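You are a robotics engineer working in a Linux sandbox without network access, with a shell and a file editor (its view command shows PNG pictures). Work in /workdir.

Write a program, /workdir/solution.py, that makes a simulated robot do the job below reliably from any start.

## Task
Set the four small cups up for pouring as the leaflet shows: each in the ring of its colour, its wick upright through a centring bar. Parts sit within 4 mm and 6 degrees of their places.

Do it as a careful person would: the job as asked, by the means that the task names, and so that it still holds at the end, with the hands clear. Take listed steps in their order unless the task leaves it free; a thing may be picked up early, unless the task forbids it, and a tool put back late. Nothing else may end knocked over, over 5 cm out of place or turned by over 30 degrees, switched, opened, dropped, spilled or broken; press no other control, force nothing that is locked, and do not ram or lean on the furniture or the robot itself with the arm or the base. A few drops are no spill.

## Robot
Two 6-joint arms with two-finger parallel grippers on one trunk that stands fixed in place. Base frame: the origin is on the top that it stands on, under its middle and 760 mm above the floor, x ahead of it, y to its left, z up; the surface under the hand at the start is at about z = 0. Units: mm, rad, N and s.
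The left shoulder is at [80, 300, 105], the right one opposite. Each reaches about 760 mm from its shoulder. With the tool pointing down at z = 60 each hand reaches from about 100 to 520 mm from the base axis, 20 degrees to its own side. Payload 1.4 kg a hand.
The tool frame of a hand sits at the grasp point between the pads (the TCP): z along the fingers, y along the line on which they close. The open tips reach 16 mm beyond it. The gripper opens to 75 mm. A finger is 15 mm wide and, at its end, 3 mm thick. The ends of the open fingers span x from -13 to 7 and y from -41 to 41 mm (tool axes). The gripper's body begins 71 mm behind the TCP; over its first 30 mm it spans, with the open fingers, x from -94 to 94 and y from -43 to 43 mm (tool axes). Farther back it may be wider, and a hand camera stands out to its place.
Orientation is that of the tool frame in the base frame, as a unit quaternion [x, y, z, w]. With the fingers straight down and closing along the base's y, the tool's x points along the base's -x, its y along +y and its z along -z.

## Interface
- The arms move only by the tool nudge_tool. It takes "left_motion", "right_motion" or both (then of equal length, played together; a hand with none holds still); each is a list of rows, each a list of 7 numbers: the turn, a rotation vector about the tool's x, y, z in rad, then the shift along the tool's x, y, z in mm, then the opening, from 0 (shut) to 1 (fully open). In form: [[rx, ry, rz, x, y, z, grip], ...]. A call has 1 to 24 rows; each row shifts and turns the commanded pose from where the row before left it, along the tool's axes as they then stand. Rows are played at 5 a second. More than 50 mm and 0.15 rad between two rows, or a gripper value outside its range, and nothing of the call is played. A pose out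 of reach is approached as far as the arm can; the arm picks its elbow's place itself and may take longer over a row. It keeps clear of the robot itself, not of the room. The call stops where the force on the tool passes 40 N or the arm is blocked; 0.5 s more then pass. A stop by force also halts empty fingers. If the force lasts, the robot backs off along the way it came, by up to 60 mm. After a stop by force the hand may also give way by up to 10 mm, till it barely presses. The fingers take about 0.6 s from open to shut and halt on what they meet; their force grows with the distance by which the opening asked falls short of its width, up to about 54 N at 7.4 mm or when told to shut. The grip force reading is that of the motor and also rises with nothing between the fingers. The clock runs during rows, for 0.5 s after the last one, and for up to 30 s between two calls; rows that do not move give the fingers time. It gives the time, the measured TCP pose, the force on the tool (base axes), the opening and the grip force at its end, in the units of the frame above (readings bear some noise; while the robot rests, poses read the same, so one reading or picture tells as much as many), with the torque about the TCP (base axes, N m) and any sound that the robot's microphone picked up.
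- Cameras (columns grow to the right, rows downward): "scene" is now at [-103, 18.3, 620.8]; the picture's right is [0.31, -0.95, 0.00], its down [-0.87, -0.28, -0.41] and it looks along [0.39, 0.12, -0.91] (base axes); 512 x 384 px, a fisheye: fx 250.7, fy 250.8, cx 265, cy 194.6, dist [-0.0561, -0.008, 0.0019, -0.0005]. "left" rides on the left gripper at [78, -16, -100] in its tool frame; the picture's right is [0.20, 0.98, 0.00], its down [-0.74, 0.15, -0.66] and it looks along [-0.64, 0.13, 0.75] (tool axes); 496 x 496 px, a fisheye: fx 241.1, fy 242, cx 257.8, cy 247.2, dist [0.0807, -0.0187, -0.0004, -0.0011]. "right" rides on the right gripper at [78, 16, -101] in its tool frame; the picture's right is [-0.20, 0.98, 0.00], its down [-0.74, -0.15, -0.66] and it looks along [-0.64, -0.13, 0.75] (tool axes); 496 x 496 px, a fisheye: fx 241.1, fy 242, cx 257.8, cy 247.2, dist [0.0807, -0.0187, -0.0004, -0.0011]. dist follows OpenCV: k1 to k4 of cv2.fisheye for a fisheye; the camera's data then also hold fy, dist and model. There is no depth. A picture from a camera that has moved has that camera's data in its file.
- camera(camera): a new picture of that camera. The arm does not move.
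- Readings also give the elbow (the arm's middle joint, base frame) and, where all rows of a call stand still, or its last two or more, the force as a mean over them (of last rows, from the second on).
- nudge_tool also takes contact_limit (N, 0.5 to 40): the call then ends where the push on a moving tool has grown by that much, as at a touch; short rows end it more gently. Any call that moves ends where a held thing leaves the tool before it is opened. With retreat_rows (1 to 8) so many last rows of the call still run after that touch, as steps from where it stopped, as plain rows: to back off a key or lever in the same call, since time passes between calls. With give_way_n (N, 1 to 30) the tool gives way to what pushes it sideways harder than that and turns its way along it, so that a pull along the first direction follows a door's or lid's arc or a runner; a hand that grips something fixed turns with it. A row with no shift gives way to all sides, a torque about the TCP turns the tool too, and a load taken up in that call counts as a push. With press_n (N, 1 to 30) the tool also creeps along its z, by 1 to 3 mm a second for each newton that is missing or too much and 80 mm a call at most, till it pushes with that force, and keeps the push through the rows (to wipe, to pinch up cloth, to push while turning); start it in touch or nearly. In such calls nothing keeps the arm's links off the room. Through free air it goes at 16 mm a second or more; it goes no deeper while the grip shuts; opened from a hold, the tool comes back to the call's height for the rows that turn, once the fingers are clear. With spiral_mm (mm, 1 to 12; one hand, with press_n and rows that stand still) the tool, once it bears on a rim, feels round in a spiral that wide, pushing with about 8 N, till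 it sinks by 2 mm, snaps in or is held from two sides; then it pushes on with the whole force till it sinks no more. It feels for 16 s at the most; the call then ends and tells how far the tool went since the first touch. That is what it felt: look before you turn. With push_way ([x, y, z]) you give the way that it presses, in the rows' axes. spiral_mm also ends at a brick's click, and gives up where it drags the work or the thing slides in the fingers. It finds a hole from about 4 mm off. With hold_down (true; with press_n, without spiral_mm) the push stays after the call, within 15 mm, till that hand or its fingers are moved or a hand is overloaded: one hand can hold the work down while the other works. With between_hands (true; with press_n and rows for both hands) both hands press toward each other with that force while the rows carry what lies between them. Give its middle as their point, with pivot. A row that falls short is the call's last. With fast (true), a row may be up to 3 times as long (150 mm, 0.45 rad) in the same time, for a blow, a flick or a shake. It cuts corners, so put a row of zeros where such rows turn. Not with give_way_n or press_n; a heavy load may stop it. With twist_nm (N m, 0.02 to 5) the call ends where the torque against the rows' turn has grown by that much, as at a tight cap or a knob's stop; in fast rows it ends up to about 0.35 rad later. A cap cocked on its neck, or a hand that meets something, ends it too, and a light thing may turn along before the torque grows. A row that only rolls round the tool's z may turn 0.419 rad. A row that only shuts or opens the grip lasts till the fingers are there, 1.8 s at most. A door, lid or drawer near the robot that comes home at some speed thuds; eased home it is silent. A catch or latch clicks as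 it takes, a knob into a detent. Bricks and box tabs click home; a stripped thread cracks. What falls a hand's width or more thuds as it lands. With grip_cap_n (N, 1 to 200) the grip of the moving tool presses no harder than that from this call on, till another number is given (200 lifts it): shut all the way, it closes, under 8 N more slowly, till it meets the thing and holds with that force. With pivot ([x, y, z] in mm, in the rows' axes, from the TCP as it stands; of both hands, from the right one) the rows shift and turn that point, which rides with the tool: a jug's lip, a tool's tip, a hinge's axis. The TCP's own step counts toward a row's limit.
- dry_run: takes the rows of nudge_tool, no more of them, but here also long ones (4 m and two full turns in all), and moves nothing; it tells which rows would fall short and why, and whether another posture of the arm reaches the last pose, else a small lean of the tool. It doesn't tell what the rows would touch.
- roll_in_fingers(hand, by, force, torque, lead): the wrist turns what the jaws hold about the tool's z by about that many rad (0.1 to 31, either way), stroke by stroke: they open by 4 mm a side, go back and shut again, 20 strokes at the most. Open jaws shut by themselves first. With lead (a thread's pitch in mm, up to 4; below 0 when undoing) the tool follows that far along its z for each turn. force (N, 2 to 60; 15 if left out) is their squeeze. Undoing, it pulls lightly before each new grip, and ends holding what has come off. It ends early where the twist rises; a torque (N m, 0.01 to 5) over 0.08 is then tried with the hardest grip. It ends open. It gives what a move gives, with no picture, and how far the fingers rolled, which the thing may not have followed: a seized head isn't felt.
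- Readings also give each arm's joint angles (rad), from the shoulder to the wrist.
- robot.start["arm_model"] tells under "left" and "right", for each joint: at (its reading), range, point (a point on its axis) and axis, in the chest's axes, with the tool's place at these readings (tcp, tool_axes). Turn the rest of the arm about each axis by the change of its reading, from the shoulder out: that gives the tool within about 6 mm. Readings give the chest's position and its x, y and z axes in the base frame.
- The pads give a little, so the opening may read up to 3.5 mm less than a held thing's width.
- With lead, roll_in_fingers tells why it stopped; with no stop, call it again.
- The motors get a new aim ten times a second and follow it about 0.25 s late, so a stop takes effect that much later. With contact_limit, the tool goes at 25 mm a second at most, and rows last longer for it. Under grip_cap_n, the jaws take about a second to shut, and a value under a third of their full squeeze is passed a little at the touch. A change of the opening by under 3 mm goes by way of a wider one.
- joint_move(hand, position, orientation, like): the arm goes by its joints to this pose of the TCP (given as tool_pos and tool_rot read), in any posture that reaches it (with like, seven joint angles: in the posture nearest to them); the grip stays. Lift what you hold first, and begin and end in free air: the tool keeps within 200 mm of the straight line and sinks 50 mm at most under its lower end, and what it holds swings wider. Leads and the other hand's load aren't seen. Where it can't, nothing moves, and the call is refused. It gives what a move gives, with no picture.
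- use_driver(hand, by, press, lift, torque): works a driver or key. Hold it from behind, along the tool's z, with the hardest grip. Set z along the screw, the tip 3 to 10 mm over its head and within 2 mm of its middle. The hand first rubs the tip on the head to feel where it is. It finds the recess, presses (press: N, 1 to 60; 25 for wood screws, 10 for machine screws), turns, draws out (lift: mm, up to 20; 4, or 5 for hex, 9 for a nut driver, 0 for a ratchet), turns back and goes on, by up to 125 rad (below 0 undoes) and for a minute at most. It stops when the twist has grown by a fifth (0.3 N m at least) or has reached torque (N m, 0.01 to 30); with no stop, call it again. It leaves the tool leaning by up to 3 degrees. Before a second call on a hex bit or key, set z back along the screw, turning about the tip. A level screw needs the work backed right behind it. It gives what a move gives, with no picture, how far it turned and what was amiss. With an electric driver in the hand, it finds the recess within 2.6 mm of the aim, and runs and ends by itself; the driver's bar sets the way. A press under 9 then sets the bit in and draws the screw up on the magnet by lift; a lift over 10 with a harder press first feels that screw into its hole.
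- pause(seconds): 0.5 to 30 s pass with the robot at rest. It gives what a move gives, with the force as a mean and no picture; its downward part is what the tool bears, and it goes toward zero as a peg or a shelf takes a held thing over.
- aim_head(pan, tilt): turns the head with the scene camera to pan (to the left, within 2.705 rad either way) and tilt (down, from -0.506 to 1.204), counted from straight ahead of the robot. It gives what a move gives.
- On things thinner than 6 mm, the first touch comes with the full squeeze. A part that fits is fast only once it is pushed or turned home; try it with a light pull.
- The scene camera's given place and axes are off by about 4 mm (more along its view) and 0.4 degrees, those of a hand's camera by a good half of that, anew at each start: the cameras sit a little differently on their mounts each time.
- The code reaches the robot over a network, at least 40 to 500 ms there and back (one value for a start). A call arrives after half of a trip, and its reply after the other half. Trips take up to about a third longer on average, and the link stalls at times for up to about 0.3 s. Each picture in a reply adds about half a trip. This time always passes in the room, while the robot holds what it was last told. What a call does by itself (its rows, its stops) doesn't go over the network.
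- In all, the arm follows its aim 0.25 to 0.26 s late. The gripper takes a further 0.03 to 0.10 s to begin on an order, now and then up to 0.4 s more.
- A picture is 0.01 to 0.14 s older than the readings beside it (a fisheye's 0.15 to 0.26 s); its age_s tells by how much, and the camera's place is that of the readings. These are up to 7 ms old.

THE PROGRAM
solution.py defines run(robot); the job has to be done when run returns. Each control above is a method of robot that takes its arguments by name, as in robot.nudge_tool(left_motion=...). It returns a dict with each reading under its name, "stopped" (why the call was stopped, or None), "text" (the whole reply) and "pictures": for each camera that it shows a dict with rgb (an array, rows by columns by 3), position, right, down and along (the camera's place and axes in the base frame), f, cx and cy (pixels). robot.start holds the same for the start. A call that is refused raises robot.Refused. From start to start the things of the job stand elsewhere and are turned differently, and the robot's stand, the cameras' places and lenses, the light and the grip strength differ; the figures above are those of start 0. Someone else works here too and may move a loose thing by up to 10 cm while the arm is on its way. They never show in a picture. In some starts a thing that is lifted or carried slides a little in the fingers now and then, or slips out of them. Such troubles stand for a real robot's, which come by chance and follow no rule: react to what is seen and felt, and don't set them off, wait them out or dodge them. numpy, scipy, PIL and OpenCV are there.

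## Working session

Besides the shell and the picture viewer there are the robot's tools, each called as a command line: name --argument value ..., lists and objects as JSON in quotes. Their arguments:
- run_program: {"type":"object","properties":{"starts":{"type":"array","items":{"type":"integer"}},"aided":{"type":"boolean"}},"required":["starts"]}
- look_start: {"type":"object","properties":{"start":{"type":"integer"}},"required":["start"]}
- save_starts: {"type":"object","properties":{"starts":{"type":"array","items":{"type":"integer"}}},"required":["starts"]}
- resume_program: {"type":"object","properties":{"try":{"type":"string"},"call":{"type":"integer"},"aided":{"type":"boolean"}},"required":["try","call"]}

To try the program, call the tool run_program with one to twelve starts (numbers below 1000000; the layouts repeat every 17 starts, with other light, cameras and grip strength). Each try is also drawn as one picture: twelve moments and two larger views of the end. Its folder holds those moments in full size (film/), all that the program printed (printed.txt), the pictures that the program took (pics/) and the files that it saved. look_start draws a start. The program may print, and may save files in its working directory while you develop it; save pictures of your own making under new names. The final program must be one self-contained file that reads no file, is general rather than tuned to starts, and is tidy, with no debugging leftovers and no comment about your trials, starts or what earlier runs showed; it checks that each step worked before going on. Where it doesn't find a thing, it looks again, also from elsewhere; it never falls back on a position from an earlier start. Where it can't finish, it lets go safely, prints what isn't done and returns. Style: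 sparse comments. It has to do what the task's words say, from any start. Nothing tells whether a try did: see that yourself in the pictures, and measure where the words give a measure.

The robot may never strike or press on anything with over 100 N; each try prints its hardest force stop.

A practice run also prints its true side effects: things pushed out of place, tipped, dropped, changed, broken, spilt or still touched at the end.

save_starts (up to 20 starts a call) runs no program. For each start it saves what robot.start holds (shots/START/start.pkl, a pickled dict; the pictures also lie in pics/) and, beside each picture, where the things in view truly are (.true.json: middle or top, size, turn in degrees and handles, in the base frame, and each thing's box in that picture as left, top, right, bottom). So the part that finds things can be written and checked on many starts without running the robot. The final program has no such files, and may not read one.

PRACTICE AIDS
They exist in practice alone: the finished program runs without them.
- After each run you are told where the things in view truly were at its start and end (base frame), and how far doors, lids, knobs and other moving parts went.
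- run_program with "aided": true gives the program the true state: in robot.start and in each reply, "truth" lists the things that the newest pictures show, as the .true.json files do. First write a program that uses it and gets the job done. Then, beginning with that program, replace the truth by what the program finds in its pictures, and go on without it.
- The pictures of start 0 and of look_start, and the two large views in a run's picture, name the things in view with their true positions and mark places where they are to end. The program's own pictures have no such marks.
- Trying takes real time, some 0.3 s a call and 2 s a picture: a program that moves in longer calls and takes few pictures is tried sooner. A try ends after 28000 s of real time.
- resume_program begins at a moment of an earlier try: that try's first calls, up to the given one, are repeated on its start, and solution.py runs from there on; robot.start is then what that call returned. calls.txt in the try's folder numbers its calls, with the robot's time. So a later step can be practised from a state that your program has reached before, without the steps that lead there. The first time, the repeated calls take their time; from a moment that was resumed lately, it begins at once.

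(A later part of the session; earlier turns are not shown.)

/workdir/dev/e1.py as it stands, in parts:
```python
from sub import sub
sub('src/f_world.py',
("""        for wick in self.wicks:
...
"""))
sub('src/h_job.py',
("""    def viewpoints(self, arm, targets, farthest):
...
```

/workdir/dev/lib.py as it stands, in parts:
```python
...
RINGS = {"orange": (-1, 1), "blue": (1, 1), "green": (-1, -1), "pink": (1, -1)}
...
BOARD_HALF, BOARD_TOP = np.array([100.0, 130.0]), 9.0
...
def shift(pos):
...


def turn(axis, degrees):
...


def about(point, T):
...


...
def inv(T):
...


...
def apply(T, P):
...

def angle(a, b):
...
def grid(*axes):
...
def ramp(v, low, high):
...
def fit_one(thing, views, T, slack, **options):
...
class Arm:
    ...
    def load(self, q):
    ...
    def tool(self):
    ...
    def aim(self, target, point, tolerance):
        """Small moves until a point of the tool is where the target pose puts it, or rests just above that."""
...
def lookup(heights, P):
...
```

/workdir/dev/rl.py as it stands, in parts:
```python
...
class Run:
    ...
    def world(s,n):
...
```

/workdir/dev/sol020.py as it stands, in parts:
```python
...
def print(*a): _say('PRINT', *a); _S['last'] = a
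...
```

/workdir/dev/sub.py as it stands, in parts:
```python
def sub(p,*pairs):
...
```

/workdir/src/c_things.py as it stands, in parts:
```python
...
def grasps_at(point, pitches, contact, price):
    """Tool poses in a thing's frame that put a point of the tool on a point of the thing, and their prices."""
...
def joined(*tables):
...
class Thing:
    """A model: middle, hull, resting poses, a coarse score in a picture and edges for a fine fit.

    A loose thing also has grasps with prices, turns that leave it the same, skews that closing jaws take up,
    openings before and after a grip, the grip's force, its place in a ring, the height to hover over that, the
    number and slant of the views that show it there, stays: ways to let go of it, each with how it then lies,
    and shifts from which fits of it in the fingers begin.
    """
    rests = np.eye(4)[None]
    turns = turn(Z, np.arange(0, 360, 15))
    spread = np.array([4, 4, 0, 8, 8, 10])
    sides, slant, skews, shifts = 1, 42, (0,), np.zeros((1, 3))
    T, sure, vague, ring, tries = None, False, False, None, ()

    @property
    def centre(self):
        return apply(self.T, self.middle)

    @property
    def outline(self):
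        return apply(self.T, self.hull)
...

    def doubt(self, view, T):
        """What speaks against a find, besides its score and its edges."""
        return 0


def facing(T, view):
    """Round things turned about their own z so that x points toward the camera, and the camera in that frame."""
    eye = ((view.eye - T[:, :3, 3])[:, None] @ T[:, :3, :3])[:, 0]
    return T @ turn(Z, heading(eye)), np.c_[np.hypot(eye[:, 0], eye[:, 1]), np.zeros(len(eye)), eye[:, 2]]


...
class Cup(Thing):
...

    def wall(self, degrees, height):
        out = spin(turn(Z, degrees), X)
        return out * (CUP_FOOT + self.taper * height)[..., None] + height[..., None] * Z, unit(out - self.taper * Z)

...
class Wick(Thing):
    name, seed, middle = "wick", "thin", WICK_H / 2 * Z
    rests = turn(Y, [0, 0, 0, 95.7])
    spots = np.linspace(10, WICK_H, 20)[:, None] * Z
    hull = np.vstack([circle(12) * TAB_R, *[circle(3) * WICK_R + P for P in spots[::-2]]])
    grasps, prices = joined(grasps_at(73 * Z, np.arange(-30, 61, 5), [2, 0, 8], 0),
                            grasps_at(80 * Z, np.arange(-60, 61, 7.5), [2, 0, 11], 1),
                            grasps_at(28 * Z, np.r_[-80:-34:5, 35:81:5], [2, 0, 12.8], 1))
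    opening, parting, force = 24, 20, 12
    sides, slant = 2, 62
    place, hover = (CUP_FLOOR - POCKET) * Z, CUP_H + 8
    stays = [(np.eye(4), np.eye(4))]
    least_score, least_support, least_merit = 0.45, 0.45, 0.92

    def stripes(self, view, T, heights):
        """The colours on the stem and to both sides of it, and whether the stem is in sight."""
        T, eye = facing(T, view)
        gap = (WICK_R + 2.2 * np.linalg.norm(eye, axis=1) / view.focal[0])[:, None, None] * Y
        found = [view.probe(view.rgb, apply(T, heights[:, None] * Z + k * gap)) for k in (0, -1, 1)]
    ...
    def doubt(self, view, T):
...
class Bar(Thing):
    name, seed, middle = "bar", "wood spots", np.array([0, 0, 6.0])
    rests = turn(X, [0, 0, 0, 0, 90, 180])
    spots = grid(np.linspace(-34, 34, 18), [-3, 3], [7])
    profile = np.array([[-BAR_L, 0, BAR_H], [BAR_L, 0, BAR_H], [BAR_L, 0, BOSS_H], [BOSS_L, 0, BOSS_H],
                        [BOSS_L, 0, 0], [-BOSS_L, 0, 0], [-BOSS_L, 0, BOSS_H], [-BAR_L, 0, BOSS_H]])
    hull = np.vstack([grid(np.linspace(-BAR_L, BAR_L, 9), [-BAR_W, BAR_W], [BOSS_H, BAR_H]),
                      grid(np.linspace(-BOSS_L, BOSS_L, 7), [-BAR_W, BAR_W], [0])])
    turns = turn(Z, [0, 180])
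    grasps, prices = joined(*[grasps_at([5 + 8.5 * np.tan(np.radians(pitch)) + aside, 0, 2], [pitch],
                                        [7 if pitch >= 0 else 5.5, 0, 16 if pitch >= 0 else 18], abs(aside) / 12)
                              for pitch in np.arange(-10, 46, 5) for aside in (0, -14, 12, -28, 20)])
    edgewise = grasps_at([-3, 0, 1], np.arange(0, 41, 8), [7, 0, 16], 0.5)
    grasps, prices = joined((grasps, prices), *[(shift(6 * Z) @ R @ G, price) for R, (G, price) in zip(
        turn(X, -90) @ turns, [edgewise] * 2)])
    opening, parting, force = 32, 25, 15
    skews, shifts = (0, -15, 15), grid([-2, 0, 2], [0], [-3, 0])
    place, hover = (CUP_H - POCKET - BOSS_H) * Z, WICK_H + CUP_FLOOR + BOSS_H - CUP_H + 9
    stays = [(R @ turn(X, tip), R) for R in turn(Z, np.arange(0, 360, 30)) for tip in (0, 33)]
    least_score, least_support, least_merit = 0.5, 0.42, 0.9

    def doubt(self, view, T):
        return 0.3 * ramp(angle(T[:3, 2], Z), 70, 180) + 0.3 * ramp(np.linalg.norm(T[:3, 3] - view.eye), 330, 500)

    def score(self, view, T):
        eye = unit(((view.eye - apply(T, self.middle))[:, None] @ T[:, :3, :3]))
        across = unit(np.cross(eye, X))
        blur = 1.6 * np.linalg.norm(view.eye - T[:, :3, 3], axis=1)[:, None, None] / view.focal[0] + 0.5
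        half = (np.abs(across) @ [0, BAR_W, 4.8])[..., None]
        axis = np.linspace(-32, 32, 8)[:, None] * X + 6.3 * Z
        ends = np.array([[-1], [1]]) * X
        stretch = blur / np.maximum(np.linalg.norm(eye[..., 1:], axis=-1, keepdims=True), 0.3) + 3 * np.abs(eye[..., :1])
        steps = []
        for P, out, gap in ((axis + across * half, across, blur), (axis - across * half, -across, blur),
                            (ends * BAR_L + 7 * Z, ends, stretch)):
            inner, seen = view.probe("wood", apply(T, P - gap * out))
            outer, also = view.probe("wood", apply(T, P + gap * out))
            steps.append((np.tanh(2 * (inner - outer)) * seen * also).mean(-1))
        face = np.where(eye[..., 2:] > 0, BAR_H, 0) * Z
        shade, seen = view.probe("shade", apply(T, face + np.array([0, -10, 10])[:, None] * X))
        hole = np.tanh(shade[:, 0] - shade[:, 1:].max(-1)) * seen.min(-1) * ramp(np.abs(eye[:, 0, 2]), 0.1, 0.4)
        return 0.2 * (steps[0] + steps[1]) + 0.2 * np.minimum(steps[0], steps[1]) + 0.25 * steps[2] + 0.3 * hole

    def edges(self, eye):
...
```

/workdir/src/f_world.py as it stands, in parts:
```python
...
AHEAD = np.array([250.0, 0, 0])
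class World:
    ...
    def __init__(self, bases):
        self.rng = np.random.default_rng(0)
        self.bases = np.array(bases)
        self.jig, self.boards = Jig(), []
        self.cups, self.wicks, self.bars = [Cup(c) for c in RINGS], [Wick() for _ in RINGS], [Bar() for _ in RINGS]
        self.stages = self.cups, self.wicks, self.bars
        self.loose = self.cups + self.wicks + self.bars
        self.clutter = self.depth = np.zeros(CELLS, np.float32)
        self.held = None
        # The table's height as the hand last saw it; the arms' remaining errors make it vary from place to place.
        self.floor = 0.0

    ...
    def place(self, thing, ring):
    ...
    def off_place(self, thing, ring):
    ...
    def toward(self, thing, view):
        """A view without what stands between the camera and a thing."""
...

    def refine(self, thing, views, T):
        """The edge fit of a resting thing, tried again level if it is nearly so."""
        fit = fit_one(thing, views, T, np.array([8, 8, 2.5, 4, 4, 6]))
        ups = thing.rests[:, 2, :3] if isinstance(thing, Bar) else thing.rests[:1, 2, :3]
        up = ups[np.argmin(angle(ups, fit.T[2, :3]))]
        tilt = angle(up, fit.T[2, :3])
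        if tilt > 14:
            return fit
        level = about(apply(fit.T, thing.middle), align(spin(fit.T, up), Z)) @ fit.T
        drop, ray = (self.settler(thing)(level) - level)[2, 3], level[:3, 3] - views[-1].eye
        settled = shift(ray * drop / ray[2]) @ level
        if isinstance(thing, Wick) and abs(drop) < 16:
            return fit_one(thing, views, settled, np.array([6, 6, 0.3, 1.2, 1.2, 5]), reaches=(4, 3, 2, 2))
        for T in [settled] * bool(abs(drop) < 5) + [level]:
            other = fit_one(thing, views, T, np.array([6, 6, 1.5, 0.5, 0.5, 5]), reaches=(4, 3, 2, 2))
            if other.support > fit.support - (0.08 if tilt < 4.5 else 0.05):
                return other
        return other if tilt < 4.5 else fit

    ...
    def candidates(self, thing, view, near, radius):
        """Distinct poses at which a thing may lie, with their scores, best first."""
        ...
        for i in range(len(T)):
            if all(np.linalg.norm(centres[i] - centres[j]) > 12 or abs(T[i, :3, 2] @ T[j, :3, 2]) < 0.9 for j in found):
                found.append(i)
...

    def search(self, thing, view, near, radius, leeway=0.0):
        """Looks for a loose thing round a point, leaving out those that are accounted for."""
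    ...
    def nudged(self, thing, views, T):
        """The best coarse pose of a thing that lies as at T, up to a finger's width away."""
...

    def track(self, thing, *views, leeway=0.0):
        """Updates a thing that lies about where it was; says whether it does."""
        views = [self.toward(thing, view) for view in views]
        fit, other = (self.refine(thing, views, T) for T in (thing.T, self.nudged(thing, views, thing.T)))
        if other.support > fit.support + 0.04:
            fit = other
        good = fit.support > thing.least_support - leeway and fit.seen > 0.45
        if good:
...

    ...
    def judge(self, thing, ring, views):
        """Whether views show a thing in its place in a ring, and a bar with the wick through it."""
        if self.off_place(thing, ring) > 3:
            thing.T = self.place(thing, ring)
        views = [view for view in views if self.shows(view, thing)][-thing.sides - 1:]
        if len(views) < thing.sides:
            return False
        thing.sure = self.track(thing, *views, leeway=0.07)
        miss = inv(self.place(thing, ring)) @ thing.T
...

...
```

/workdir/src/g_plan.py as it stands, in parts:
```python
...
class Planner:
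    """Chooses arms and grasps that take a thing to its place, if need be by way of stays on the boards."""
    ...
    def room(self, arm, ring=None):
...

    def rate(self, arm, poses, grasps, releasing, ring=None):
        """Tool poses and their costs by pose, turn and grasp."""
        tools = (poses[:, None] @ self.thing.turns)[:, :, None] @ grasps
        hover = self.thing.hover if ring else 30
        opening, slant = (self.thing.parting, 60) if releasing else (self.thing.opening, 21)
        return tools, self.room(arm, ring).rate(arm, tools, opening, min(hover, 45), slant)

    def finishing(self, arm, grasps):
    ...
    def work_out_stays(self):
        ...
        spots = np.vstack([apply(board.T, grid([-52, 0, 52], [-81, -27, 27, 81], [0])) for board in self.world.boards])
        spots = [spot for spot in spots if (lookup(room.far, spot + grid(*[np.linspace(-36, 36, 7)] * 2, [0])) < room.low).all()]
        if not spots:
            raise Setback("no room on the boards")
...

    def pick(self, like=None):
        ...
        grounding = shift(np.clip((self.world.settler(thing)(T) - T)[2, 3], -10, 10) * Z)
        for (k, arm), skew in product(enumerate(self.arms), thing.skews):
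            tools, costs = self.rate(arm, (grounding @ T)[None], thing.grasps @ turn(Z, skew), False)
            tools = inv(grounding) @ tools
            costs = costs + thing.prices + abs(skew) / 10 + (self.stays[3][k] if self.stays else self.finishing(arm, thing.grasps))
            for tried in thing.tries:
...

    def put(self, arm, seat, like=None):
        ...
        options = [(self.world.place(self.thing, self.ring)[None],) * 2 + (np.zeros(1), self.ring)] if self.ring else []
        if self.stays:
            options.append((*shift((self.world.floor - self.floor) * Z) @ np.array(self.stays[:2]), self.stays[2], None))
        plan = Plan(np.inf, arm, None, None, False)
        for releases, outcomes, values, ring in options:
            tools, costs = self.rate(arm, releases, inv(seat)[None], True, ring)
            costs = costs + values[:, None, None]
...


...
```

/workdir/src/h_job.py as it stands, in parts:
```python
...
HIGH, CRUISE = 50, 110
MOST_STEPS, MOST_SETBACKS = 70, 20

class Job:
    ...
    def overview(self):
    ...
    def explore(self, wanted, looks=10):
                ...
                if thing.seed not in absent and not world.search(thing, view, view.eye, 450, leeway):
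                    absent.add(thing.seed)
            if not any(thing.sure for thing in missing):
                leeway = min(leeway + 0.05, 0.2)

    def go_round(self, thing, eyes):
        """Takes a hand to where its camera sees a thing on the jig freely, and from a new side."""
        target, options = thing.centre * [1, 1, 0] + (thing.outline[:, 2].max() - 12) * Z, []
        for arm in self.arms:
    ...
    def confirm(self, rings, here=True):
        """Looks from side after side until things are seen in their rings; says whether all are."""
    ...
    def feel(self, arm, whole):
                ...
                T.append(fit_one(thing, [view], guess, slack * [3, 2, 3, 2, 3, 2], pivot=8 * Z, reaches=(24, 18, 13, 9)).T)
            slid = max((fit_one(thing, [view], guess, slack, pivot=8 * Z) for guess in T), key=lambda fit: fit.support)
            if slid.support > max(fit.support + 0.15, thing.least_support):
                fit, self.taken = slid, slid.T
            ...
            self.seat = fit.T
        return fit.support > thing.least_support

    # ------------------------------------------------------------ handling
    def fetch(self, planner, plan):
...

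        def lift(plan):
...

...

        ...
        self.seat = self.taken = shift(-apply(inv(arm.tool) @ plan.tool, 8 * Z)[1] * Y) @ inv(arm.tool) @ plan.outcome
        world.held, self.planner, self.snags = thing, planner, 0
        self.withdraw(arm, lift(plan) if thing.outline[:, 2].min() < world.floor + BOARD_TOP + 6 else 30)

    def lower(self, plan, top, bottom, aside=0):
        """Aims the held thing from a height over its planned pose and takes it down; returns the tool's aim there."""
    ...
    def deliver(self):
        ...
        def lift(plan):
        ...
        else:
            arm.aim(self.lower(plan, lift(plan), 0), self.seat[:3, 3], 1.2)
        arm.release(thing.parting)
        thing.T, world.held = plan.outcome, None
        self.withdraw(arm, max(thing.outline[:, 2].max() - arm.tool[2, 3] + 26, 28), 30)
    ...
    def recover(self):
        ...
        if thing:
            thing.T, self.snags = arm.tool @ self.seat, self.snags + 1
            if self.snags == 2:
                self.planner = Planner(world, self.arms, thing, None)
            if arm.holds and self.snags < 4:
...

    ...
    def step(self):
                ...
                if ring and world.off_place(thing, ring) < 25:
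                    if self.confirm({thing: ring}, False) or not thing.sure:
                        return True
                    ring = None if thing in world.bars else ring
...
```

View /workdir/dev/m.png

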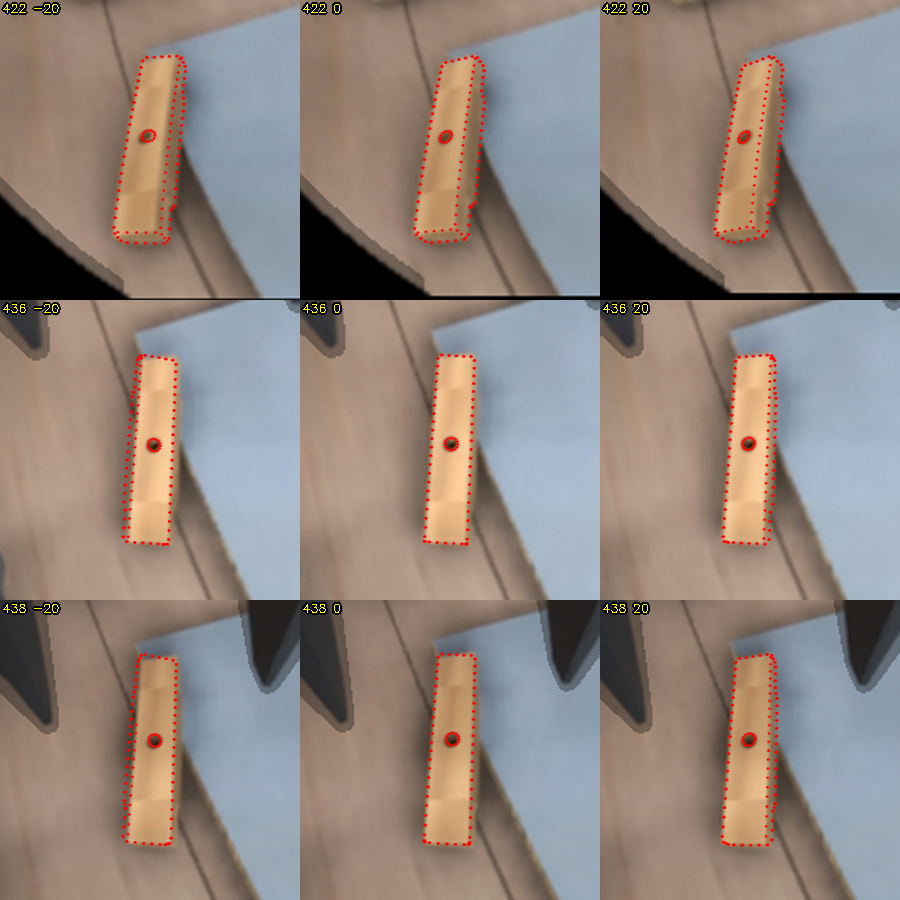

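```bash
cd /workdir/dev; cat x54.py; cat > x61.py <<'E'
"""all start poses of bars relative to the nearest board (from logged worlds)"""
from rl import *
seen=set()
for d in sorted(glob.glob('/workdir/runs/020*')+glob.glob('/workdir/runs/019*')):
    lay=int(d.split('start')[-1])%17
    if lay in seen: continue
    r=Run(os.path.basename(d)); ns=[n for n,l in r.looks.items() if n>40 and l['held'] is not None]
    W=r.world(ns[0]); seen.add(lay); o=[]
    for b in W.bars:
        if b.T is None: continue
        B=min(W.boards,key=lambda B:np.linalg.norm(B.centre-b.centre)); P=apply(inv(B.T)@b.T,[[-35,0,5],[0,0,5],[35,0,5]])
        e=np.abs(P[:,:2])-BOARD_HALF; dist=np.where((e<0).all(1),e.max(1),np.linalg.norm(np.maximum(e,0),axis=1))
        if dist.max()>-15 and dist.min()<30: o.append(f'{dist.round(0)} t{angle(b.T[:3,2],Z):.0f}')
    print(lay,o)
E
python x61.py | sort -n
```

```text
from rl import *
np.set_printoptions(precision=2,suppress=True,linewidth=200)
def why(P,arm,tools,opening,ring=None):
    fl=tools.reshape(-1,4,4); q,m=arm.solve(fl); mh=arm.solve(shift(30*way_up(fl))@fl)[1]; room=P.room(arm,ring)
    parts=hand_parts(arm.hand,opening); F,H=np.vstack(parts[:2]),np.vstack(parts[2:]); A,Q=apply(fl,F),apply(fl,H)
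    g1=(A[...,2]-lookup(room.near,A)); g2=(Q[...,2]-lookup(room.wide,Q))-7; ok=(m>0)&(mh>0)&(fl[:,2,2]<-.25)
    gap=np.minimum(g1.min(1),g2.min(1)); print(arm.hand,'reach',ok.sum(),'free',(ok&(gap>-2.5)).sum())
    for k in np.argsort(-np.where(ok,gap,-999))[:3]: print('   m %.2f lean %.0f'%(m[k],angle(fl[k,:3,2],-Z)),g1[k].min().round(1),A[k,g1[k].argmin()].round(),F[g1[k].argmin()].round(),g2[k].min().round(),Q[k,g2[k].argmin()].round())
if __name__=='__main__':
    r=Run('020_start178'); W,arms,seat=r.state(159); th=W.held; P=Planner(W,arms,th,'orange')
    print(P.put(arms[1],seat).cost); why(P,arms[1],P.rate(arms[1],W.place(th,'orange')[None],inv(seat)[None],True,'orange')[0],th.parting,'orange')
    print(len(P.stays[0]),P.stays[2]); why(P,arms[1],P.rate(arms[1],P.stays[0],inv(seat)[None],True)[0],th.parting)
    r=Run('020_start186'); W,arms,seat=r.state(499); th=W.bars[1]; P=Planner(W,arms,th,'pink'); print(P.pick().cost,th.centre,W.floor,[b.centre for b in W.boards],[(b.centre,b.sure) for b in W.bars])
    print(P.finishing(arms[1],th.grasps).min())
    why(P,arms[1],P.rate(arms[1],th.T[None],th.grasps,False)[0],th.opening)Traceback (most recent call last):
  File "/workdir/dev/x61.py", line 8, in <module>
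    W=r.world(ns[0]); seen.add(lay); o=[]
              ~~^^^
IndexError: list index out of range
```

```bash
cd /workdir/dev; sed -i "s/    W=r.world(ns\[0\]); seen/    if not ns: continue\n    W=r.world(ns[-1] if 0 else [n for n in ns if all(x[0] is not None for x in r.looks[n]['loose'][8:]) or n==ns[-1]][0]); seen/" x61.py; python x61.py | sort -n
```

```text
2 ['[-26. -22.  12.] t0', '[ 26.  -7. -41.] t18']
3 ['[-37. -22.  -7.] t0', '[69. 45. 21.] t0', '[41. 11. 14.] t15', '[-23.   8.  39.] t14']
4 ['[-20.  14.  48.] t15', '[66. 47. 27.] t0']
6 []
8 ['[-26. -10.   7.] t0', '[25. 20. 46.] t0', '[ 7. -1. -9.] t10']
10 ['[11. 20. 29.] t0', '[ 23. -11. -46.] t0', '[24. 22. 33.] t90']
11 ['[ 18. -17. -52.] t0']
12 ['[19. 38. 65.] t0', '[-23.  -8.   8.] t0', '[ -8. -22.   2.] t0', '[95. 61. 27.] t0']
13 ['[ 1. -4. -6.] t0', '[ -1.  -5. -10.] t0']
14 ['[18. 53. 88.] t0', '[ 22.  -8. -38.] t0']
15 ['[ 43.   9. -24.] t18']
16 ['[25. 24. 23.] t0', '[-4.  9. 23.] t10', '[ 1.  8. 17.] t24']
```

```bash
cd /workdir/dev; cat x47.py; echo ------; cat x48.py; echo -----; cat x50.py; cat sub.py
```

```text
"""search bench: every explore picture on its own, all wicks/bars unknown"""
from x42 import *
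from multiprocessing import Pool
def job(name):
    r=Run(name); L=all_truth(r); out=[]
    cal=[int(l[1:4]) for l in open(r.dir+'/trace.txt') if 'CALIBRATED' in l][0]
    for n in [n for n in r.looks if n>cal]:
        W=r.world(n); v=r.views(n)[1]
        for t in W.wicks+W.bars: t.T,t.sure=None,False
        W.level(v,v.on_level(v.middle,0))
        for grp in (W.wicks,W.bars):
            extra=type(grp[0])(); pass
            for th in grp:
                if not W.search(th,v,v.eye,450,0.3): break
                T,th.T=th.T,None
                vv=v.without([o.outline for o in W.known() if o.sure]); th.T=T
                f=fit_one(th,[vv],T,np.ones(6)*.01,reaches=(2,)); e,t=nearest(L,th,T)
                out.append(dict(run=name,n=n,kind=th.name,merit=_M[0],sup=f.support,T=T,c=th.centre,e=e,true=t,tilt=angle(T[:3,2],Z),dist=np.linalg.norm(th.centre-v.eye)))
    return out
import lib,inspect,textwrap
_M=lib._M=[0]
exec(textwrap.dedent(inspect.getsource(World.search)).replace('return thing.sure','_M[0]=best+thing.least_merit; return thing.sure'),lib.__dict__); World.search=lib.search
if __name__=='__main__':
    R=sum(Pool(2).map(job,[os.path.basename(d) for d in sorted(glob.glob('/workdir/runs/'+sys.argv[1]))],1),[]); pickle.dump(R,open('found.pkl','wb')); print(len(R))
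------
from x42 import *
np.set_printoptions(precision=2,suppress=True,linewidth=200)
R=pickle.load(open('found.pkl','rb'))
for x in R: x['tp']=x['e']<32 and abs(x['tilt']-x['true']['tilt'])<20
for kind in ('wick','bar'):
    C=[x for x in R if x['kind']==kind]
    print(kind,'TP',len([x for x in C if x['tp']]),np.percentile([x['merit'] for x in C if x['tp']],[0,5,10,25,50]))
    for x in sorted([x for x in C if not x['tp']],key=lambda x:-x['merit'])[:16]: print('  FP',x['run'][-3:],x['n'],f"m{x['merit']:.2f} e{x['e']:.0f} t{x['tilt']:.0f}/{x['true']['tilt']} d{x['dist']:.0f}",x['c'].round())
for name in sorted({x['run'] for x in R}):
    L=all_truth(Run(name)); s=''
    for t in L:
        if NAMES.get(t['name']) in (Wick,Bar):
            m=sorted([x['merit'] for x in R if x['run']==name and x['tp'] and np.allclose(x['true']['centre'],t['centre'])])[::-1]
            s+=f" {NAMES[t['name']].name[0]}{t['tilt']:.0f}:"+'/'.join(f'{100*v:.0f}' for v in m[:3])
    print(name[-3:],s)
-----
"""search bench in the fetch looks"""
from x47 import *
import re; from x47 import _M
def job(name):
    r=Run(name); out=[]; cur=None; todo=[]
    for l in open(r.dir+'/trace.txt'):
        m=re.search(r'FETCH (wick|bar)(\d)',l)
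        if m: cur=[m.group(1),int(m.group(2)),[]]; todo.append(cur)
        elif 'FETCH' in l or 'DELIVER' in l or 'RECOVER' in l: cur=None
        elif cur and ('track %s%d'%tuple(cur[:2])) in l and int(l[1:4]) in r.looks: cur[2].append(int(l[1:4]))
    for kind,i,ns in todo:
        for n in ns[:1]:
            W=r.world(n); v=r.views(n)[1]; th=(W.wicks if kind=='wick' else W.bars)[i]; th.tries=1
            if W.in_cup(th): continue
            W.level(v,th.centre); onj=W.on_jig(th); th.sure=False; T0=th.T; ok=W.search(th,v,th.centre,140,.45); e,t=nearest(r.looks[n]['truth'],th,th.T)
            out.append((name[4:],n,kind,ok,_M[0],e,angle(th.T[:3,2],Z),t and t['tilt'],np.linalg.norm(th.centre-v.eye),onj,np.linalg.norm(th.centre-apply(T0,th.middle))))
    return out
if __name__=='__main__':
    R=sum(Pool(2).map(job,[os.path.basename(d) for d in sorted(glob.glob('/workdir/runs/'+sys.argv[1]))],1),[])
    for k in ('wick','bar'):
        S=sorted([x for x in R if x[2]==k],key=lambda x:x[4]); print(k,len(S),np.percentile([100*x[4] for x in S],[5,10,25,50]))
        for j,x in enumerate(S):
            if j<9 or x[5]>20 or abs(x[6]-x[7])>15 or x[10]>20 or x[7]>45: print('  %s %d %s %s m%.2f e%.0f t%.0f/%s d%.0f onjig %s moved %.0f'%x)
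def sub(p,*pairs):
    p='/workdir/'+p; s=open(p).read()
    for a,b in pairs:
        assert a in s,(p,a)
        s=s.replace(a,b)
    open(p,'w').write(s)
```

```bash
cd /workdir/dev; time python x53.py '020*,019*' Wick; python - <<'E'
import pickle,numpy as np
np.set_printoptions(precision=1,suppress=True)
R=pickle.load(open('held.pkl','rb'))
for x in R:
    if x['moved']>9: print(x['run'],x['n'],f"{x['s0']:.2f} {x['s1']:.2f} dt{x['dt']:.0f} e{x['e']:.0f} moved {x['moved']:.0f}",x['seat'][:3,3])
E
```

```text
157 old [0.47 0.56 0.61 0.67] new [0.5  0.59 0.63 0.7 ] dt [0.72 1.66 2.61] time 0.16071322617257477
020_start185 251 0.65 0.65 dt7 e20 moved 24
020_start185 254 0.53 0.49 dt-5 e20 moved 4
020_start185 256 0.58 0.61 dt-11 e20 moved 4
020_start185 280 0.64 0.47 dt-1 e6 moved 2
020_start185 282 0.72 0.63 dt1 e7 moved 18
020_start185 323 0.40 0.41 dt-1 e6 moved 3
020_start185 251 0.65 0.65 dt7 e20 moved 24 [ 2.2 -1.  99.7]
020_start185 282 0.72 0.63 dt1 e7 moved 18 [ 7.5  0.4 82.4]
real	0m22.748s
user	0m37.733s
sys	0m0.708s
```

```bash
cd /workdir/dev; cp -r ../src ../dev/src_020b; python - <<'E'
from sub import sub
sub('src/c_things.py',
('''    """A model: middle, hull, resting poses, a coarse score in a picture and edges for a fine fit.

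    A loose thing also has grasps with prices, turns that leave it the same, skews that closing jaws take up,
    openings before and after a grip, the grip's force, its place in a ring, the height to hover over that, the
    number and slant of the views that show it there, stays: ways to let go of it, each with how it then lies,
    and shifts from which fits of it in the fingers begin.
    """''','''    """A model: middle, hull, resting poses, a coarse score in a picture and edges for a fine fit.

    A loose thing also has:
    turns that leave it the same, and lookalikes that nearly do;
    grasps with prices, skews that closing jaws take up, openings before and after a grip, and the grip's force;
    shifts from which fits of it in the fingers begin;
    its place in a ring, the height to hover over that, and the number and slant of the views that show it there;
    stays, which are ways to let go of it elsewhere, each with how it then lies, and the berth that they need.
    """'''),
('''    sides, slant, skews, shifts = 1, 42, (0,), np.zeros((1, 3))
''','''    lookalikes, skews, shifts = (), [(np.eye(4), 0)], np.zeros((1, 3))
    sides, slant, berth = 1, 42, 36
'''),
('''    def wall(self, degrees, height):''','''    def doubt(self, view, T):
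        return 0.25 * ramp(angle(T[:3, 2], Z), 10, 40)

    def wall(self, degrees, height):'''),
("    sides, slant = 2, 62\n","    sides, slant, berth = 2, 62, 12\n"),
('''    turns = turn(Z, [0, 180])
''','''    turns, lookalikes = turn(Z, [0, 180]), about(middle, turn(X, [90, 180, 270]))
'''),
('''    edgewise = grasps_at([-3, 0, 1], np.arange(0, 41, 8), [7, 0, 16], 0.5)
''','''    edgewise = joined(*[grasps_at([aside - 3, 0, 1], np.arange(0, 41, 8), [7, 0, 16], 0.5 + abs(aside) / 12)
                        for aside in (0, -12, 18)])
'''),
('''    skews, shifts = (0, -15, 15), grid([-2, 0, 2], [0], [-3, 0])
''','''    skews = [(np.eye(4), 0)] + [(skew, 1.5) for k in (-1, 1) for skew in (turn(Z, 15 * k), shift(5 * k * Y))]
    shifts = grid([-2, 0, 2], [0], [-3, 0])
'''),
('''    def doubt(self, view, T):
        return 0.3 * ramp(angle(T[:3, 2], Z), 70, 180) + 0.3 * ramp(np.linalg.norm(T[:3, 3] - view.eye), 330, 500)

    def score(self, view, T):
        eye =''','''    def doubt(self, view, T):
        return 0.3 * ramp(angle(T[:3, 2], Z), 70, 180) + 0.3 * ramp(np.linalg.norm(T[:3, 3] - view.eye), 330, 500)

    def score(self, view, T):
        one, other, ends, hole = self.marks(view, T)
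        return 0.2 * (one + other + np.minimum(one, other)) + 0.25 * ends + 0.3 * hole

    def marks(self, view, T):
        """How well either long side, the ends and the hole stand out."""
        eye ='''),
('''        return 0.2 * (steps[0] + steps[1]) + 0.2 * np.minimum(steps[0], steps[1]) + 0.25 * steps[2] + 0.3 * hole
''','''        return *steps, hole
'''))
sub('src/f_world.py',
('''    def refine(self, thing, views, T):
        """The edge fit of a resting thing, tried again level if it is nearly so."""
''','''    def refine(self, thing, views, T):
        """The edge fit of a resting thing; where that is middling, also of the poses that look much the same."""
        fit = self.fit_resting(thing, views, T)
        others = [self.fit_resting(thing, views, fit.T @ R) for R in thing.lookalikes if 0.3 < fit.support < 0.66]
        return max([fit, *others], key=lambda each: each.support + 0.06 * (each is fit))

    def fit_resting(self, thing, views, T):
        """An edge fit, tried again level if it is nearly so."""
'''),
("abs(T[i, :3, 2] @ T[j, :3, 2]) < 0.9","T[i, :3, 2] @ T[j, :3, 2] < 0.9"),
('''    def track(self, thing, *views, leeway=0.0):
        """Updates a thing that lies about where it was; says whether it does."""
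        views = [self.toward(thing, view) for view in views]
        fit, other = (self.refine(thing, views, T) for T in (thing.T, self.nudged(thing, views, thing.T)))
        if other.support > fit.support + 0.04:
            fit = other
''','''    def track(self, thing, *views, leeway=0.0, guesses=()):
        """Updates a thing that lies about where it was, or is guessed to be; says whether it does."""
        views, guesses = [self.toward(thing, view) for view in views], [*guesses, thing.T]
        fits = [self.refine(thing, views, T) for T in (*guesses, self.nudged(thing, views, guesses[0]))]
        fit = max(fits, key=lambda fit: fit.support + 0.04 * (fit is fits[0]))
'''),
('''        if self.off_place(thing, ring) > 3:
            thing.T = self.place(thing, ring)
''',''),
("self.track(thing, *views, leeway=0.07)","self.track(thing, *views, leeway=0.07, guesses=[self.place(thing, ring)] * bool(self.off_place(thing, ring) > 3))"),
("        self.held = None\n","        self.held, self.shunned = None, []\n"),
)
E
cd ..; ./build.sh; cd dev; cat x42.py | head -20; time python x47.py '020*' ; python x48.py
```

```text
from rl import *
def all_truth(r):
    L=[]
    for l in r.looks.values():
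        for t in l['truth'] or []:
            if not any(t['name']==u['name'] and np.linalg.norm(np.subtract(t['centre'],u['centre']))<8 for u in L): L.append(t)
    return L
if __name__=='__main__':
  for d in sorted(glob.glob('/workdir/runs/'+sys.argv[1])):
    r=Run(os.path.basename(d)); L=all_truth(r); F=r.L['found']; s=''
    cal=[int(l[1:4]) for l in open(d+'/trace.txt') if 'CALIBRATED' in l][0]
    for th,(T,sure,ring) in zip(r.world(0).loose,F['loose']):
        if not sure: s+=' '+th.name[0]+':none'; continue
        e,t=nearest(L,th,T)
        if e>28 or abs(angle(T[:3,2],Z)-t['tilt'])>25: s+=f" {th.name[:3]}:{apply(T,th.middle).round()} e{e:.0f} t{angle(T[:3,2],Z):.0f}/{t['tilt']}"
    print(d[-3:],'looks',sum(cal<n<=r.L['found_n'] for n in r.looks),'boards',len(F['boards']),s,open(d+'/trace.txt').read().split('\n')[-2][-25:][:14])
Still running in the background as job /tmp/bash_jobs.1000/3ad5b1738a5a (pid 10675).
```

```bash
J=/tmp/bash_jobs.1000/3ad5b1738a5a; cat $J/rc 2>/dev/null; tail -5 $J/stdout; cat $J/stderr | tail -5; [ -f $J/rc ] || kill -- -$(cat $J/pid); sleep 1; ps aux | grep "x47" | grep -v grep | head; cd /workdir; diff -r dev/src_020b src | head -150
```

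```text
    for th,(T,sure,ring) in zip(r.world(0).loose,F['loose']):
        if not sure: s+=' '+th.name[0]+':none'; continue
        e,t=nearest(L,th,T)
        if e>28 or abs(angle(T[:3,2],Z)-t['tilt'])>25: s+=f" {th.name[:3]}:{apply(T,th.middle).round()} e{e:.0f} t{angle(T[:3,2],Z):.0f}/{t['tilt']}"
    print(d[-3:],'looks',sum(cal<n<=r.L['found_n'] for n in r.looks),'boards',len(F['boards']),s,open(d+'/trace.txt').read().split('\n')[-2][-25:][:14])
diff -r dev/src_020b/c_things.py src/c_things.py
15,18c15,20
<     A loose thing also has grasps with prices, turns that leave it the same, skews that closing jaws take up,
<     openings before and after a grip, the grip's force, its place in a ring, the height to hover over that, the
<     number and slant of the views that show it there, stays: ways to let go of it, each with how it then lies,
<     and shifts from which fits of it in the fingers begin.
---
>     A loose thing also has:
>     turns that leave it the same, and lookalikes that nearly do;
>     grasps with prices, skews that closing jaws take up, openings before and after a grip, and the grip's force;
>     shifts from which fits of it in the fingers begin;
>     its place in a ring, the height to hover over that, and the number and slant of the views that show it there;
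>     stays, which are ways to let go of it elsewhere, each with how it then lies, and the berth that they need.
23c25,26
<     sides, slant, skews, shifts = 1, 42, (0,), np.zeros((1, 3))
---
>     lookalikes, skews, shifts = (), [(np.eye(4), 0)], np.zeros((1, 3))
>     sides, slant, berth = 1, 42, 36
112a116,118
>     def doubt(self, view, T):
>         return 0.25 * ramp(angle(T[:3, 2], Z), 10, 40)
> 
160c166
<     sides, slant = 2, 62
---
>     sides, slant, berth = 2, 62, 12
213c219
<     turns = turn(Z, [0, 180])
---
>     turns, lookalikes = turn(Z, [0, 180]), about(middle, turn(X, [90, 180, 270]))
217c223,224
<     edgewise = grasps_at([-3, 0, 1], np.arange(0, 41, 8), [7, 0, 16], 0.5)
---
>     edgewise = joined(*[grasps_at([aside - 3, 0, 1], np.arange(0, 41, 8), [7, 0, 16], 0.5 + abs(aside) / 12)
>                         for aside in (0, -12, 18)])
221c228,229
<     skews, shifts = (0, -15, 15), grid([-2, 0, 2], [0], [-3, 0])
---
>     skews = [(np.eye(4), 0)] + [(skew, 1.5) for k in (-1, 1) for skew in (turn(Z, 15 * k), shift(5 * k * Y))]
>     shifts = grid([-2, 0, 2], [0], [-3, 0])
229a238,242
>         one, other, ends, hole = self.marks(view, T)
>         return 0.2 * (one + other + np.minimum(one, other)) + 0.25 * ends + 0.3 * hole
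> 
>     def marks(self, view, T):
>         """How well either long side, the ends and the hole stand out."""
246c259
<         return 0.2 * (steps[0] + steps[1]) + 0.2 * np.minimum(steps[0], steps[1]) + 0.25 * steps[2] + 0.3 * hole
---
>         return *steps, hole
diff -r dev/src_020b/f_world.py src/f_world.py
17c17
<         self.held = None
---
>         self.held, self.shunned = None, []
83c83,89
<         """The edge fit of a resting thing, tried again level if it is nearly so."""
---
>         """The edge fit of a resting thing; where that is middling, also of the poses that look much the same."""
>         fit = self.fit_resting(thing, views, T)
>         others = [self.fit_resting(thing, views, fit.T @ R) for R in thing.lookalikes if 0.3 < fit.support < 0.66]
>         return max([fit, *others], key=lambda each: each.support + 0.06 * (each is fit))
> 
>     def fit_resting(self, thing, views, T):
>         """An edge fit, tried again level if it is nearly so."""
123c129
<             if all(np.linalg.norm(centres[i] - centres[j]) > 12 or abs(T[i, :3, 2] @ T[j, :3, 2]) < 0.9 for j in found):
---
>             if all(np.linalg.norm(centres[i] - centres[j]) > 12 or T[i, :3, 2] @ T[j, :3, 2] < 0.9 for j in found):
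153,158c159,163
<     def track(self, thing, *views, leeway=0.0):
<         """Updates a thing that lies about where it was; says whether it does."""
<         views = [self.toward(thing, view) for view in views]
<         fit, other = (self.refine(thing, views, T) for T in (thing.T, self.nudged(thing, views, thing.T)))
<         if other.support > fit.support + 0.04:
<             fit = other
---
>     def track(self, thing, *views, leeway=0.0, guesses=()):
>         """Updates a thing that lies about where it was, or is guessed to be; says whether it does."""
>         views, guesses = [self.toward(thing, view) for view in views], [*guesses, thing.T]
>         fits = [self.refine(thing, views, T) for T in (*guesses, self.nudged(thing, views, guesses[0]))]
>         fit = max(fits, key=lambda fit: fit.support + 0.04 * (fit is fits[0]))
199,200d203
<         if self.off_place(thing, ring) > 3:
<             thing.T = self.place(thing, ring)
204c207
<         thing.sure = self.track(thing, *views, leeway=0.07)
---
>         thing.sure = self.track(thing, *views, leeway=0.07, guesses=[self.place(thing, ring)] * bool(self.off_place(thing, ring) > 3))
```

```bash
cd /workdir/dev; python - <<'E'
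from sub import sub
sub('src/f_world.py',
('''        thing.sure = self.track(thing, *views, leeway=0.07, guesses=[self.place(thing, ring)] * bool(self.off_place(thing, ring) > 3))
''','''        guesses = [self.place(thing, ring)] if self.off_place(thing, ring) > 3 else []
        thing.sure = self.track(thing, *views, leeway=0.07, guesses=guesses)
'''))
sub('src/g_plan.py',
('''    def rate(self, arm, poses, grasps, releasing, ring=None):
        """Tool poses and their costs by pose, turn and grasp."""
        tools = (poses[:, None] @ self.thing.turns)[:, :, None] @ grasps
        hover = self.thing.hover if ring else 30
        opening, slant = (self.thing.parting, 60) if releasing else (self.thing.opening, 21)
        return tools, self.room(arm, ring).rate(arm, tools, opening, min(hover, 45), slant)
''','''    def rate(self, arm, poses, grasps, releasing, ring=None, lax=False):
        """Tool poses and their costs by pose, turn and grasp. Lax allows for a grip that is not quite as planned."""
        tools = (poses[:, None] @ self.thing.turns)[:, :, None] @ grasps
        hover = 16 if lax else min(self.thing.hover, 45) if ring else 30
        opening, slant = (self.thing.parting, 60 + 4 * lax) if releasing else (self.thing.opening, 21)
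        return tools, self.room(arm, ring).rate(arm, shift(4 * lax * Z) @ tools, opening, hover, slant)
'''),
('''        spots = [spot for spot in spots if (lookup(room.far, spot + grid(*[np.linspace(-36, 36, 7)] * 2, [0])) < room.low).all()]
''','''        own = [thing.centre for board in self.world.boards if (abs(apply(inv(board.T), thing.centre)[:2]) < BOARD_HALF - 40).all()]
        berth = grid(*[np.linspace(-thing.berth, thing.berth, 7)] * 2, [0])
        spots = [spot for spot in (*spots, *own) if (lookup(room.far, spot + berth) < room.low).all()]
'''),
('''        for (k, arm), skew in product(enumerate(self.arms), thing.skews):
            tools, costs = self.rate(arm, (grounding @ T)[None], thing.grasps @ turn(Z, skew), False)
''','''        for (k, arm), (skew, price) in product(enumerate(self.arms), thing.skews):
            tools, costs = self.rate(arm, (grounding @ T)[None], thing.grasps @ skew, False)
'''),
("thing.prices + abs(skew) / 10 + (","thing.prices + price + ("),
('''        if self.stays:
            options.append((*shift((self.world.floor - self.floor) * Z) @ np.array(self.stays[:2]), self.stays[2], None))
''','''        if self.stays:
            releases, outcomes = shift((self.world.floor - self.floor) * Z) @ np.array(self.stays[:2])
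            far, *snags = (np.linalg.norm(outcomes[:, :2, 3] - at[:2], axis=1) for at in (arm.tool[:3, 3], *self.world.shunned))
            options.append((releases, outcomes, self.stays[2] + far / 400 + 5 * (np.array([far + 70, *snags]) < 70).any(0), None))
'''),
("inv(seat)[None], True, ring)","inv(seat)[None], True, ring, lax=True)"),
)
sub('src/h_job.py',
("MOST_STEPS, MOST_SETBACKS = 70, 20","MOST_STEPS, MOST_SETBACKS = 70, 30"),
('''                    absent.add(thing.seed)
''','''                    absent.add(thing.seed)
            if absent & set(RINGS):
                view = self.overview()
                for cup in missing:
                    if cup.seed in absent & set(RINGS):
                        world.search(cup, view, AHEAD, 700)
'''),
('''            slid = max((fit_one(thing, [view], guess, slack, pivot=8 * Z) for guess in T), key=lambda fit: fit.support)
''','''            fits = [fit_one(thing, [view], guess, slack, pivot=8 * Z) for guess in T]
            slid = max(fits, key=lambda fit: fit.support * (apply(fit.T, thing.hull)[:, 2].min() < 9))
'''),
("        return fit.support > thing.least_support\n","        return fit.support > 0.75 * thing.least_support\n"),
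('''        world.held, self.planner, self.snags = thing, planner, 0
''','''        width = np.ptp(apply(inv(plan.tool) @ plan.outcome, thing.hull)[:, 1])
        if thing in world.bars and abs(arm.width - width) > 1.5:
            # Held askew, by its edges: it goes to the nearest flat spot first.
            planner = Planner(world, self.arms, thing, None)
        world.held, self.planner, self.snags = thing, planner, 0
'''),
('''        else:
            arm.aim(self.lower(plan, lift(plan), 0), self.seat[:3, 3], 1.2)
''','''        else:
            if angle((plan.tool @ self.seat)[:3, 2], plan.outcome[:3, 2]) > 15:
                # What is to tip over has to stand on its edge before the fingers open.
                plan = plan._replace(tool=shift(-7 * Z) @ plan.tool)
            arm.aim(self.lower(plan, lift(plan), 0), self.seat[:3, 3], 1.2)
'''),
('''            thing.T, self.snags = arm.tool @ self.seat, self.snags + 1
''','''            thing.T, self.snags = arm.tool @ self.seat, self.snags + 1
            world.shunned.append(thing.centre)
'''),
('''                    if self.confirm({thing: ring}, False) or not thing.sure:
''','''                    if angle(thing.T[:3, 2], Z) < 30 and (self.confirm({thing: ring}, False) or not thing.sure):
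'''))
E
cd ..; ./build.sh; cd dev; time timeout 500 python x47.py '019*' ; python x48.py
```

```text
wick TP 149 [0.66 0.8  0.87 1.   1.2 ]
  FP 109 46 m0.98 e68 t1/0 d305 [ 167. -541.   44.]
  FP 106 45 m0.91 e239 t1/0 d346 [ 486. -275.   43.]
  FP 102 57 m0.89 e211 t2/0 d297 [536. -37.  41.]
  FP 108 58 m0.80 e313 t38/0 d332 [ 515. -206.   41.]
  FP 105 43 m0.80 e362 t3/0 d394 [501. 176.  48.]
  FP 108 46 m0.79 e145 t92/0 d309 [ 175. -622.   10.]
  FP 104 41 m0.78 e404 t1/0 d377 [490. 195.  45.]
  FP 109 58 m0.77 e110 t97/0 d300 [ 435. -594.   11.]
  FP 109 66 m0.76 e429 t2/0 d404 [508. -83.  41.]
  FP 108 56 m0.76 e104 t88/0 d237 [ 166. -570.    8.]
  FP 104 39 m0.76 e40 t1/0 d229 [ 219. -158.   47.]
  FP 109 56 m0.75 e57 t4/0 d187 [ 165. -484.   46.]
  FP 105 57 m0.74 e275 t97/0 d268 [530.  69.   6.]
  FP 109 52 m0.73 e215 t91/0 d278 [ 165. -294.    9.]
  FP 108 66 m0.73 e110 t94/0 d322 [ 163. -573.    3.]
  FP 104 65 m0.69 e369 t0/0 d298 [ 202. -566.   47.]
bar TP 105 [0.76 0.83 0.86 1.05 1.21]
  FP 102 44 m0.92 e115 t31/0 d343 [321. 116.  46.]
  FP 102 59 m0.84 e11 t90/0 d300 [ 207. -122.   20.]
  FP 106 59 m0.83 e14 t90/0 d346 [  81. -514.   10.]
  FP 105 53 m0.80 e163 t15/0 d460 [519.  27.  11.]
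  FP 105 49 m0.80 e311 t27/0 d422 [301. 175.  44.]
  FP 106 43 m0.78 e277 t12/16 d417 [ 251. -196.   40.]
  FP 105 53 m0.78 e6 t180/0 d340 [ 378. -263.    4.]
  FP 104 65 m0.78 e442 t90/0 d332 [  58. -545.    9.]
  FP 105 49 m0.76 e271 t30/0 d414 [325. 141.  46.]
  FP 108 50 m0.75 e185 t8/0 d471 [ 540. -235.    8.]
  FP 102 42 m0.74 e144 t10/0 d438 [283. 100.  39.]
  FP 104 43 m0.73 e207 t18/0 d448 [530.  40.  13.]
  FP 104 43 m0.73 e139 t18/0 d442 [535. -49.  14.]
  FP 105 55 m0.72 e289 t23/0 d452 [320. 158.  47.]
  FP 108 56 m0.70 e105 t18/0 d477 [ 499. -314.   13.]
  FP 108 56 m0.70 e372 t75/0 d428 [  49. -834.   15.]
102  b0:138/136 w0:142/123/123 b0:142/140/135 w0:142/132/114 b0:130/126/110 w0:137/137/128 b0:138/137/134 w0:127/125/110
104  b0:120 w0:143/140/122 b0:137/134/124 w0:136/128/95 b0:111/109/103 w0:123/121/108 b0:124/116/112 w0:129/127/106
105  w0:126/120/120 b15:139/136/105 w0:134/128/125 b15:129/110/105 w0:132/130/128 b0:127/126/124 w0:136/133/130 b0:142/141/133
106  w0:128/128/124 b0:126/122 w0:121/120/115 b16:128/125/112 w0:136/134/122 b90:85/80/79 b0:130/110/100 w0:139/112/102
108  w0:132/131/128 b0: w0:127/125/123 b0:135/133/129 w0:130/129/129 b0:124/121/119 b0:141/141/139 w0:129/123/122
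109  w0:133/129/128 b0:123/116 w0:127/125/118 b18:135/121/115 b0:132/129/127 b0:124/105/100 w0:131/121/120 w0:126/115/93
real	8m20.010s
user	0m0.875s
sys	0m0.148s
```

```bash
pkill -f x47.py; cd /workdir/dev; ls -la found.pkl; cat > x62.py <<'E'
from rl import *
import cProfile,pstats
r=Run('020_start180'); n=44; W=r.world(n); v=r.views(n)[1]
for t in W.wicks+W.bars: t.T,t.sure=None,False
pr=cProfile.Profile(); pr.enable()
for b in W.bars:
    t=time.process_time(); ok=W.search(b,v,v.eye,450,0.1); print(ok,b.centre if ok else '',angle(b.T[:3,2],Z) if ok else '',time.process_time()-t)
pr.disable(); pstats.Stats(pr).sort_stats('cumtime').print_stats(14)
E
timeout 200 python x62.py | cut -c1-150 | head -40; uptime
```

```text
-rw-r--r-- 1 agent agent 121056 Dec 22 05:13 found.pkl
True [ 309.55 -125.6    10.55] 0.155549928923105 2.8030345260000002
True [ 191.4  -129.35   10.56] 0.3293514412189306 2.0497652390000005
True [462.28 -48.69   1.53] 90.27789139144828 2.005682416
True [509.25 -96.62   2.21] 89.97031550410969 2.055141303
         2817637 function calls (2817625 primitive calls) in 8.917 seconds

   Ordered by: cumulative time
   List reduced from 276 to 14 due to restriction <14>

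   ncalls  tottime  percall  cumtime  percall filename:lineno(function)
        4    0.001    0.000    8.916    2.229 /workdir/dev/lib.py:1189(search)
       24    0.001    0.000    6.429    0.268 /workdir/dev/lib.py:1138(refine)
       66    0.003    0.000    6.429    0.097 /workdir/dev/lib.py:1144(fit_resting)
      121    0.002    0.000    6.344    0.052 /workdir/dev/lib.py:391(fit_one)
      121    0.309    0.003    6.341    0.052 /workdir/dev/lib.py:354(fit_edges)
     2694    0.459    0.000    2.537    0.001 /workdir/dev/lib.py:321(find_edges)
        4    0.002    0.001    2.468    0.617 /workdir/dev/lib.py:1174(candidates)
      550    0.515    0.001    1.693    0.003 /workdir/dev/lib.py:689(edges)
     2734    0.035    0.000    1.458    0.001 {built-in method builtins.sum}
        4    0.026    0.007    1.323    0.331 /workdir/dev/lib.py:395(climb)
      100    0.068    0.001    1.307    0.013 /workdir/dev/lib.py:1117(settle)
    16470    0.825    0.000    1.216    0.000 /workdir/dev/lib.py:252(project)
    20487    0.540    0.000    1.177    0.000 /workdir/dev/lib.py:82(apply)
        4    0.026    0.006    1.083    0.271 /workdir/dev/lib.py:411(propose)


 08:07:18 up 13:00,  0 users,  load average: 1.60, 2.00, 2.03
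```

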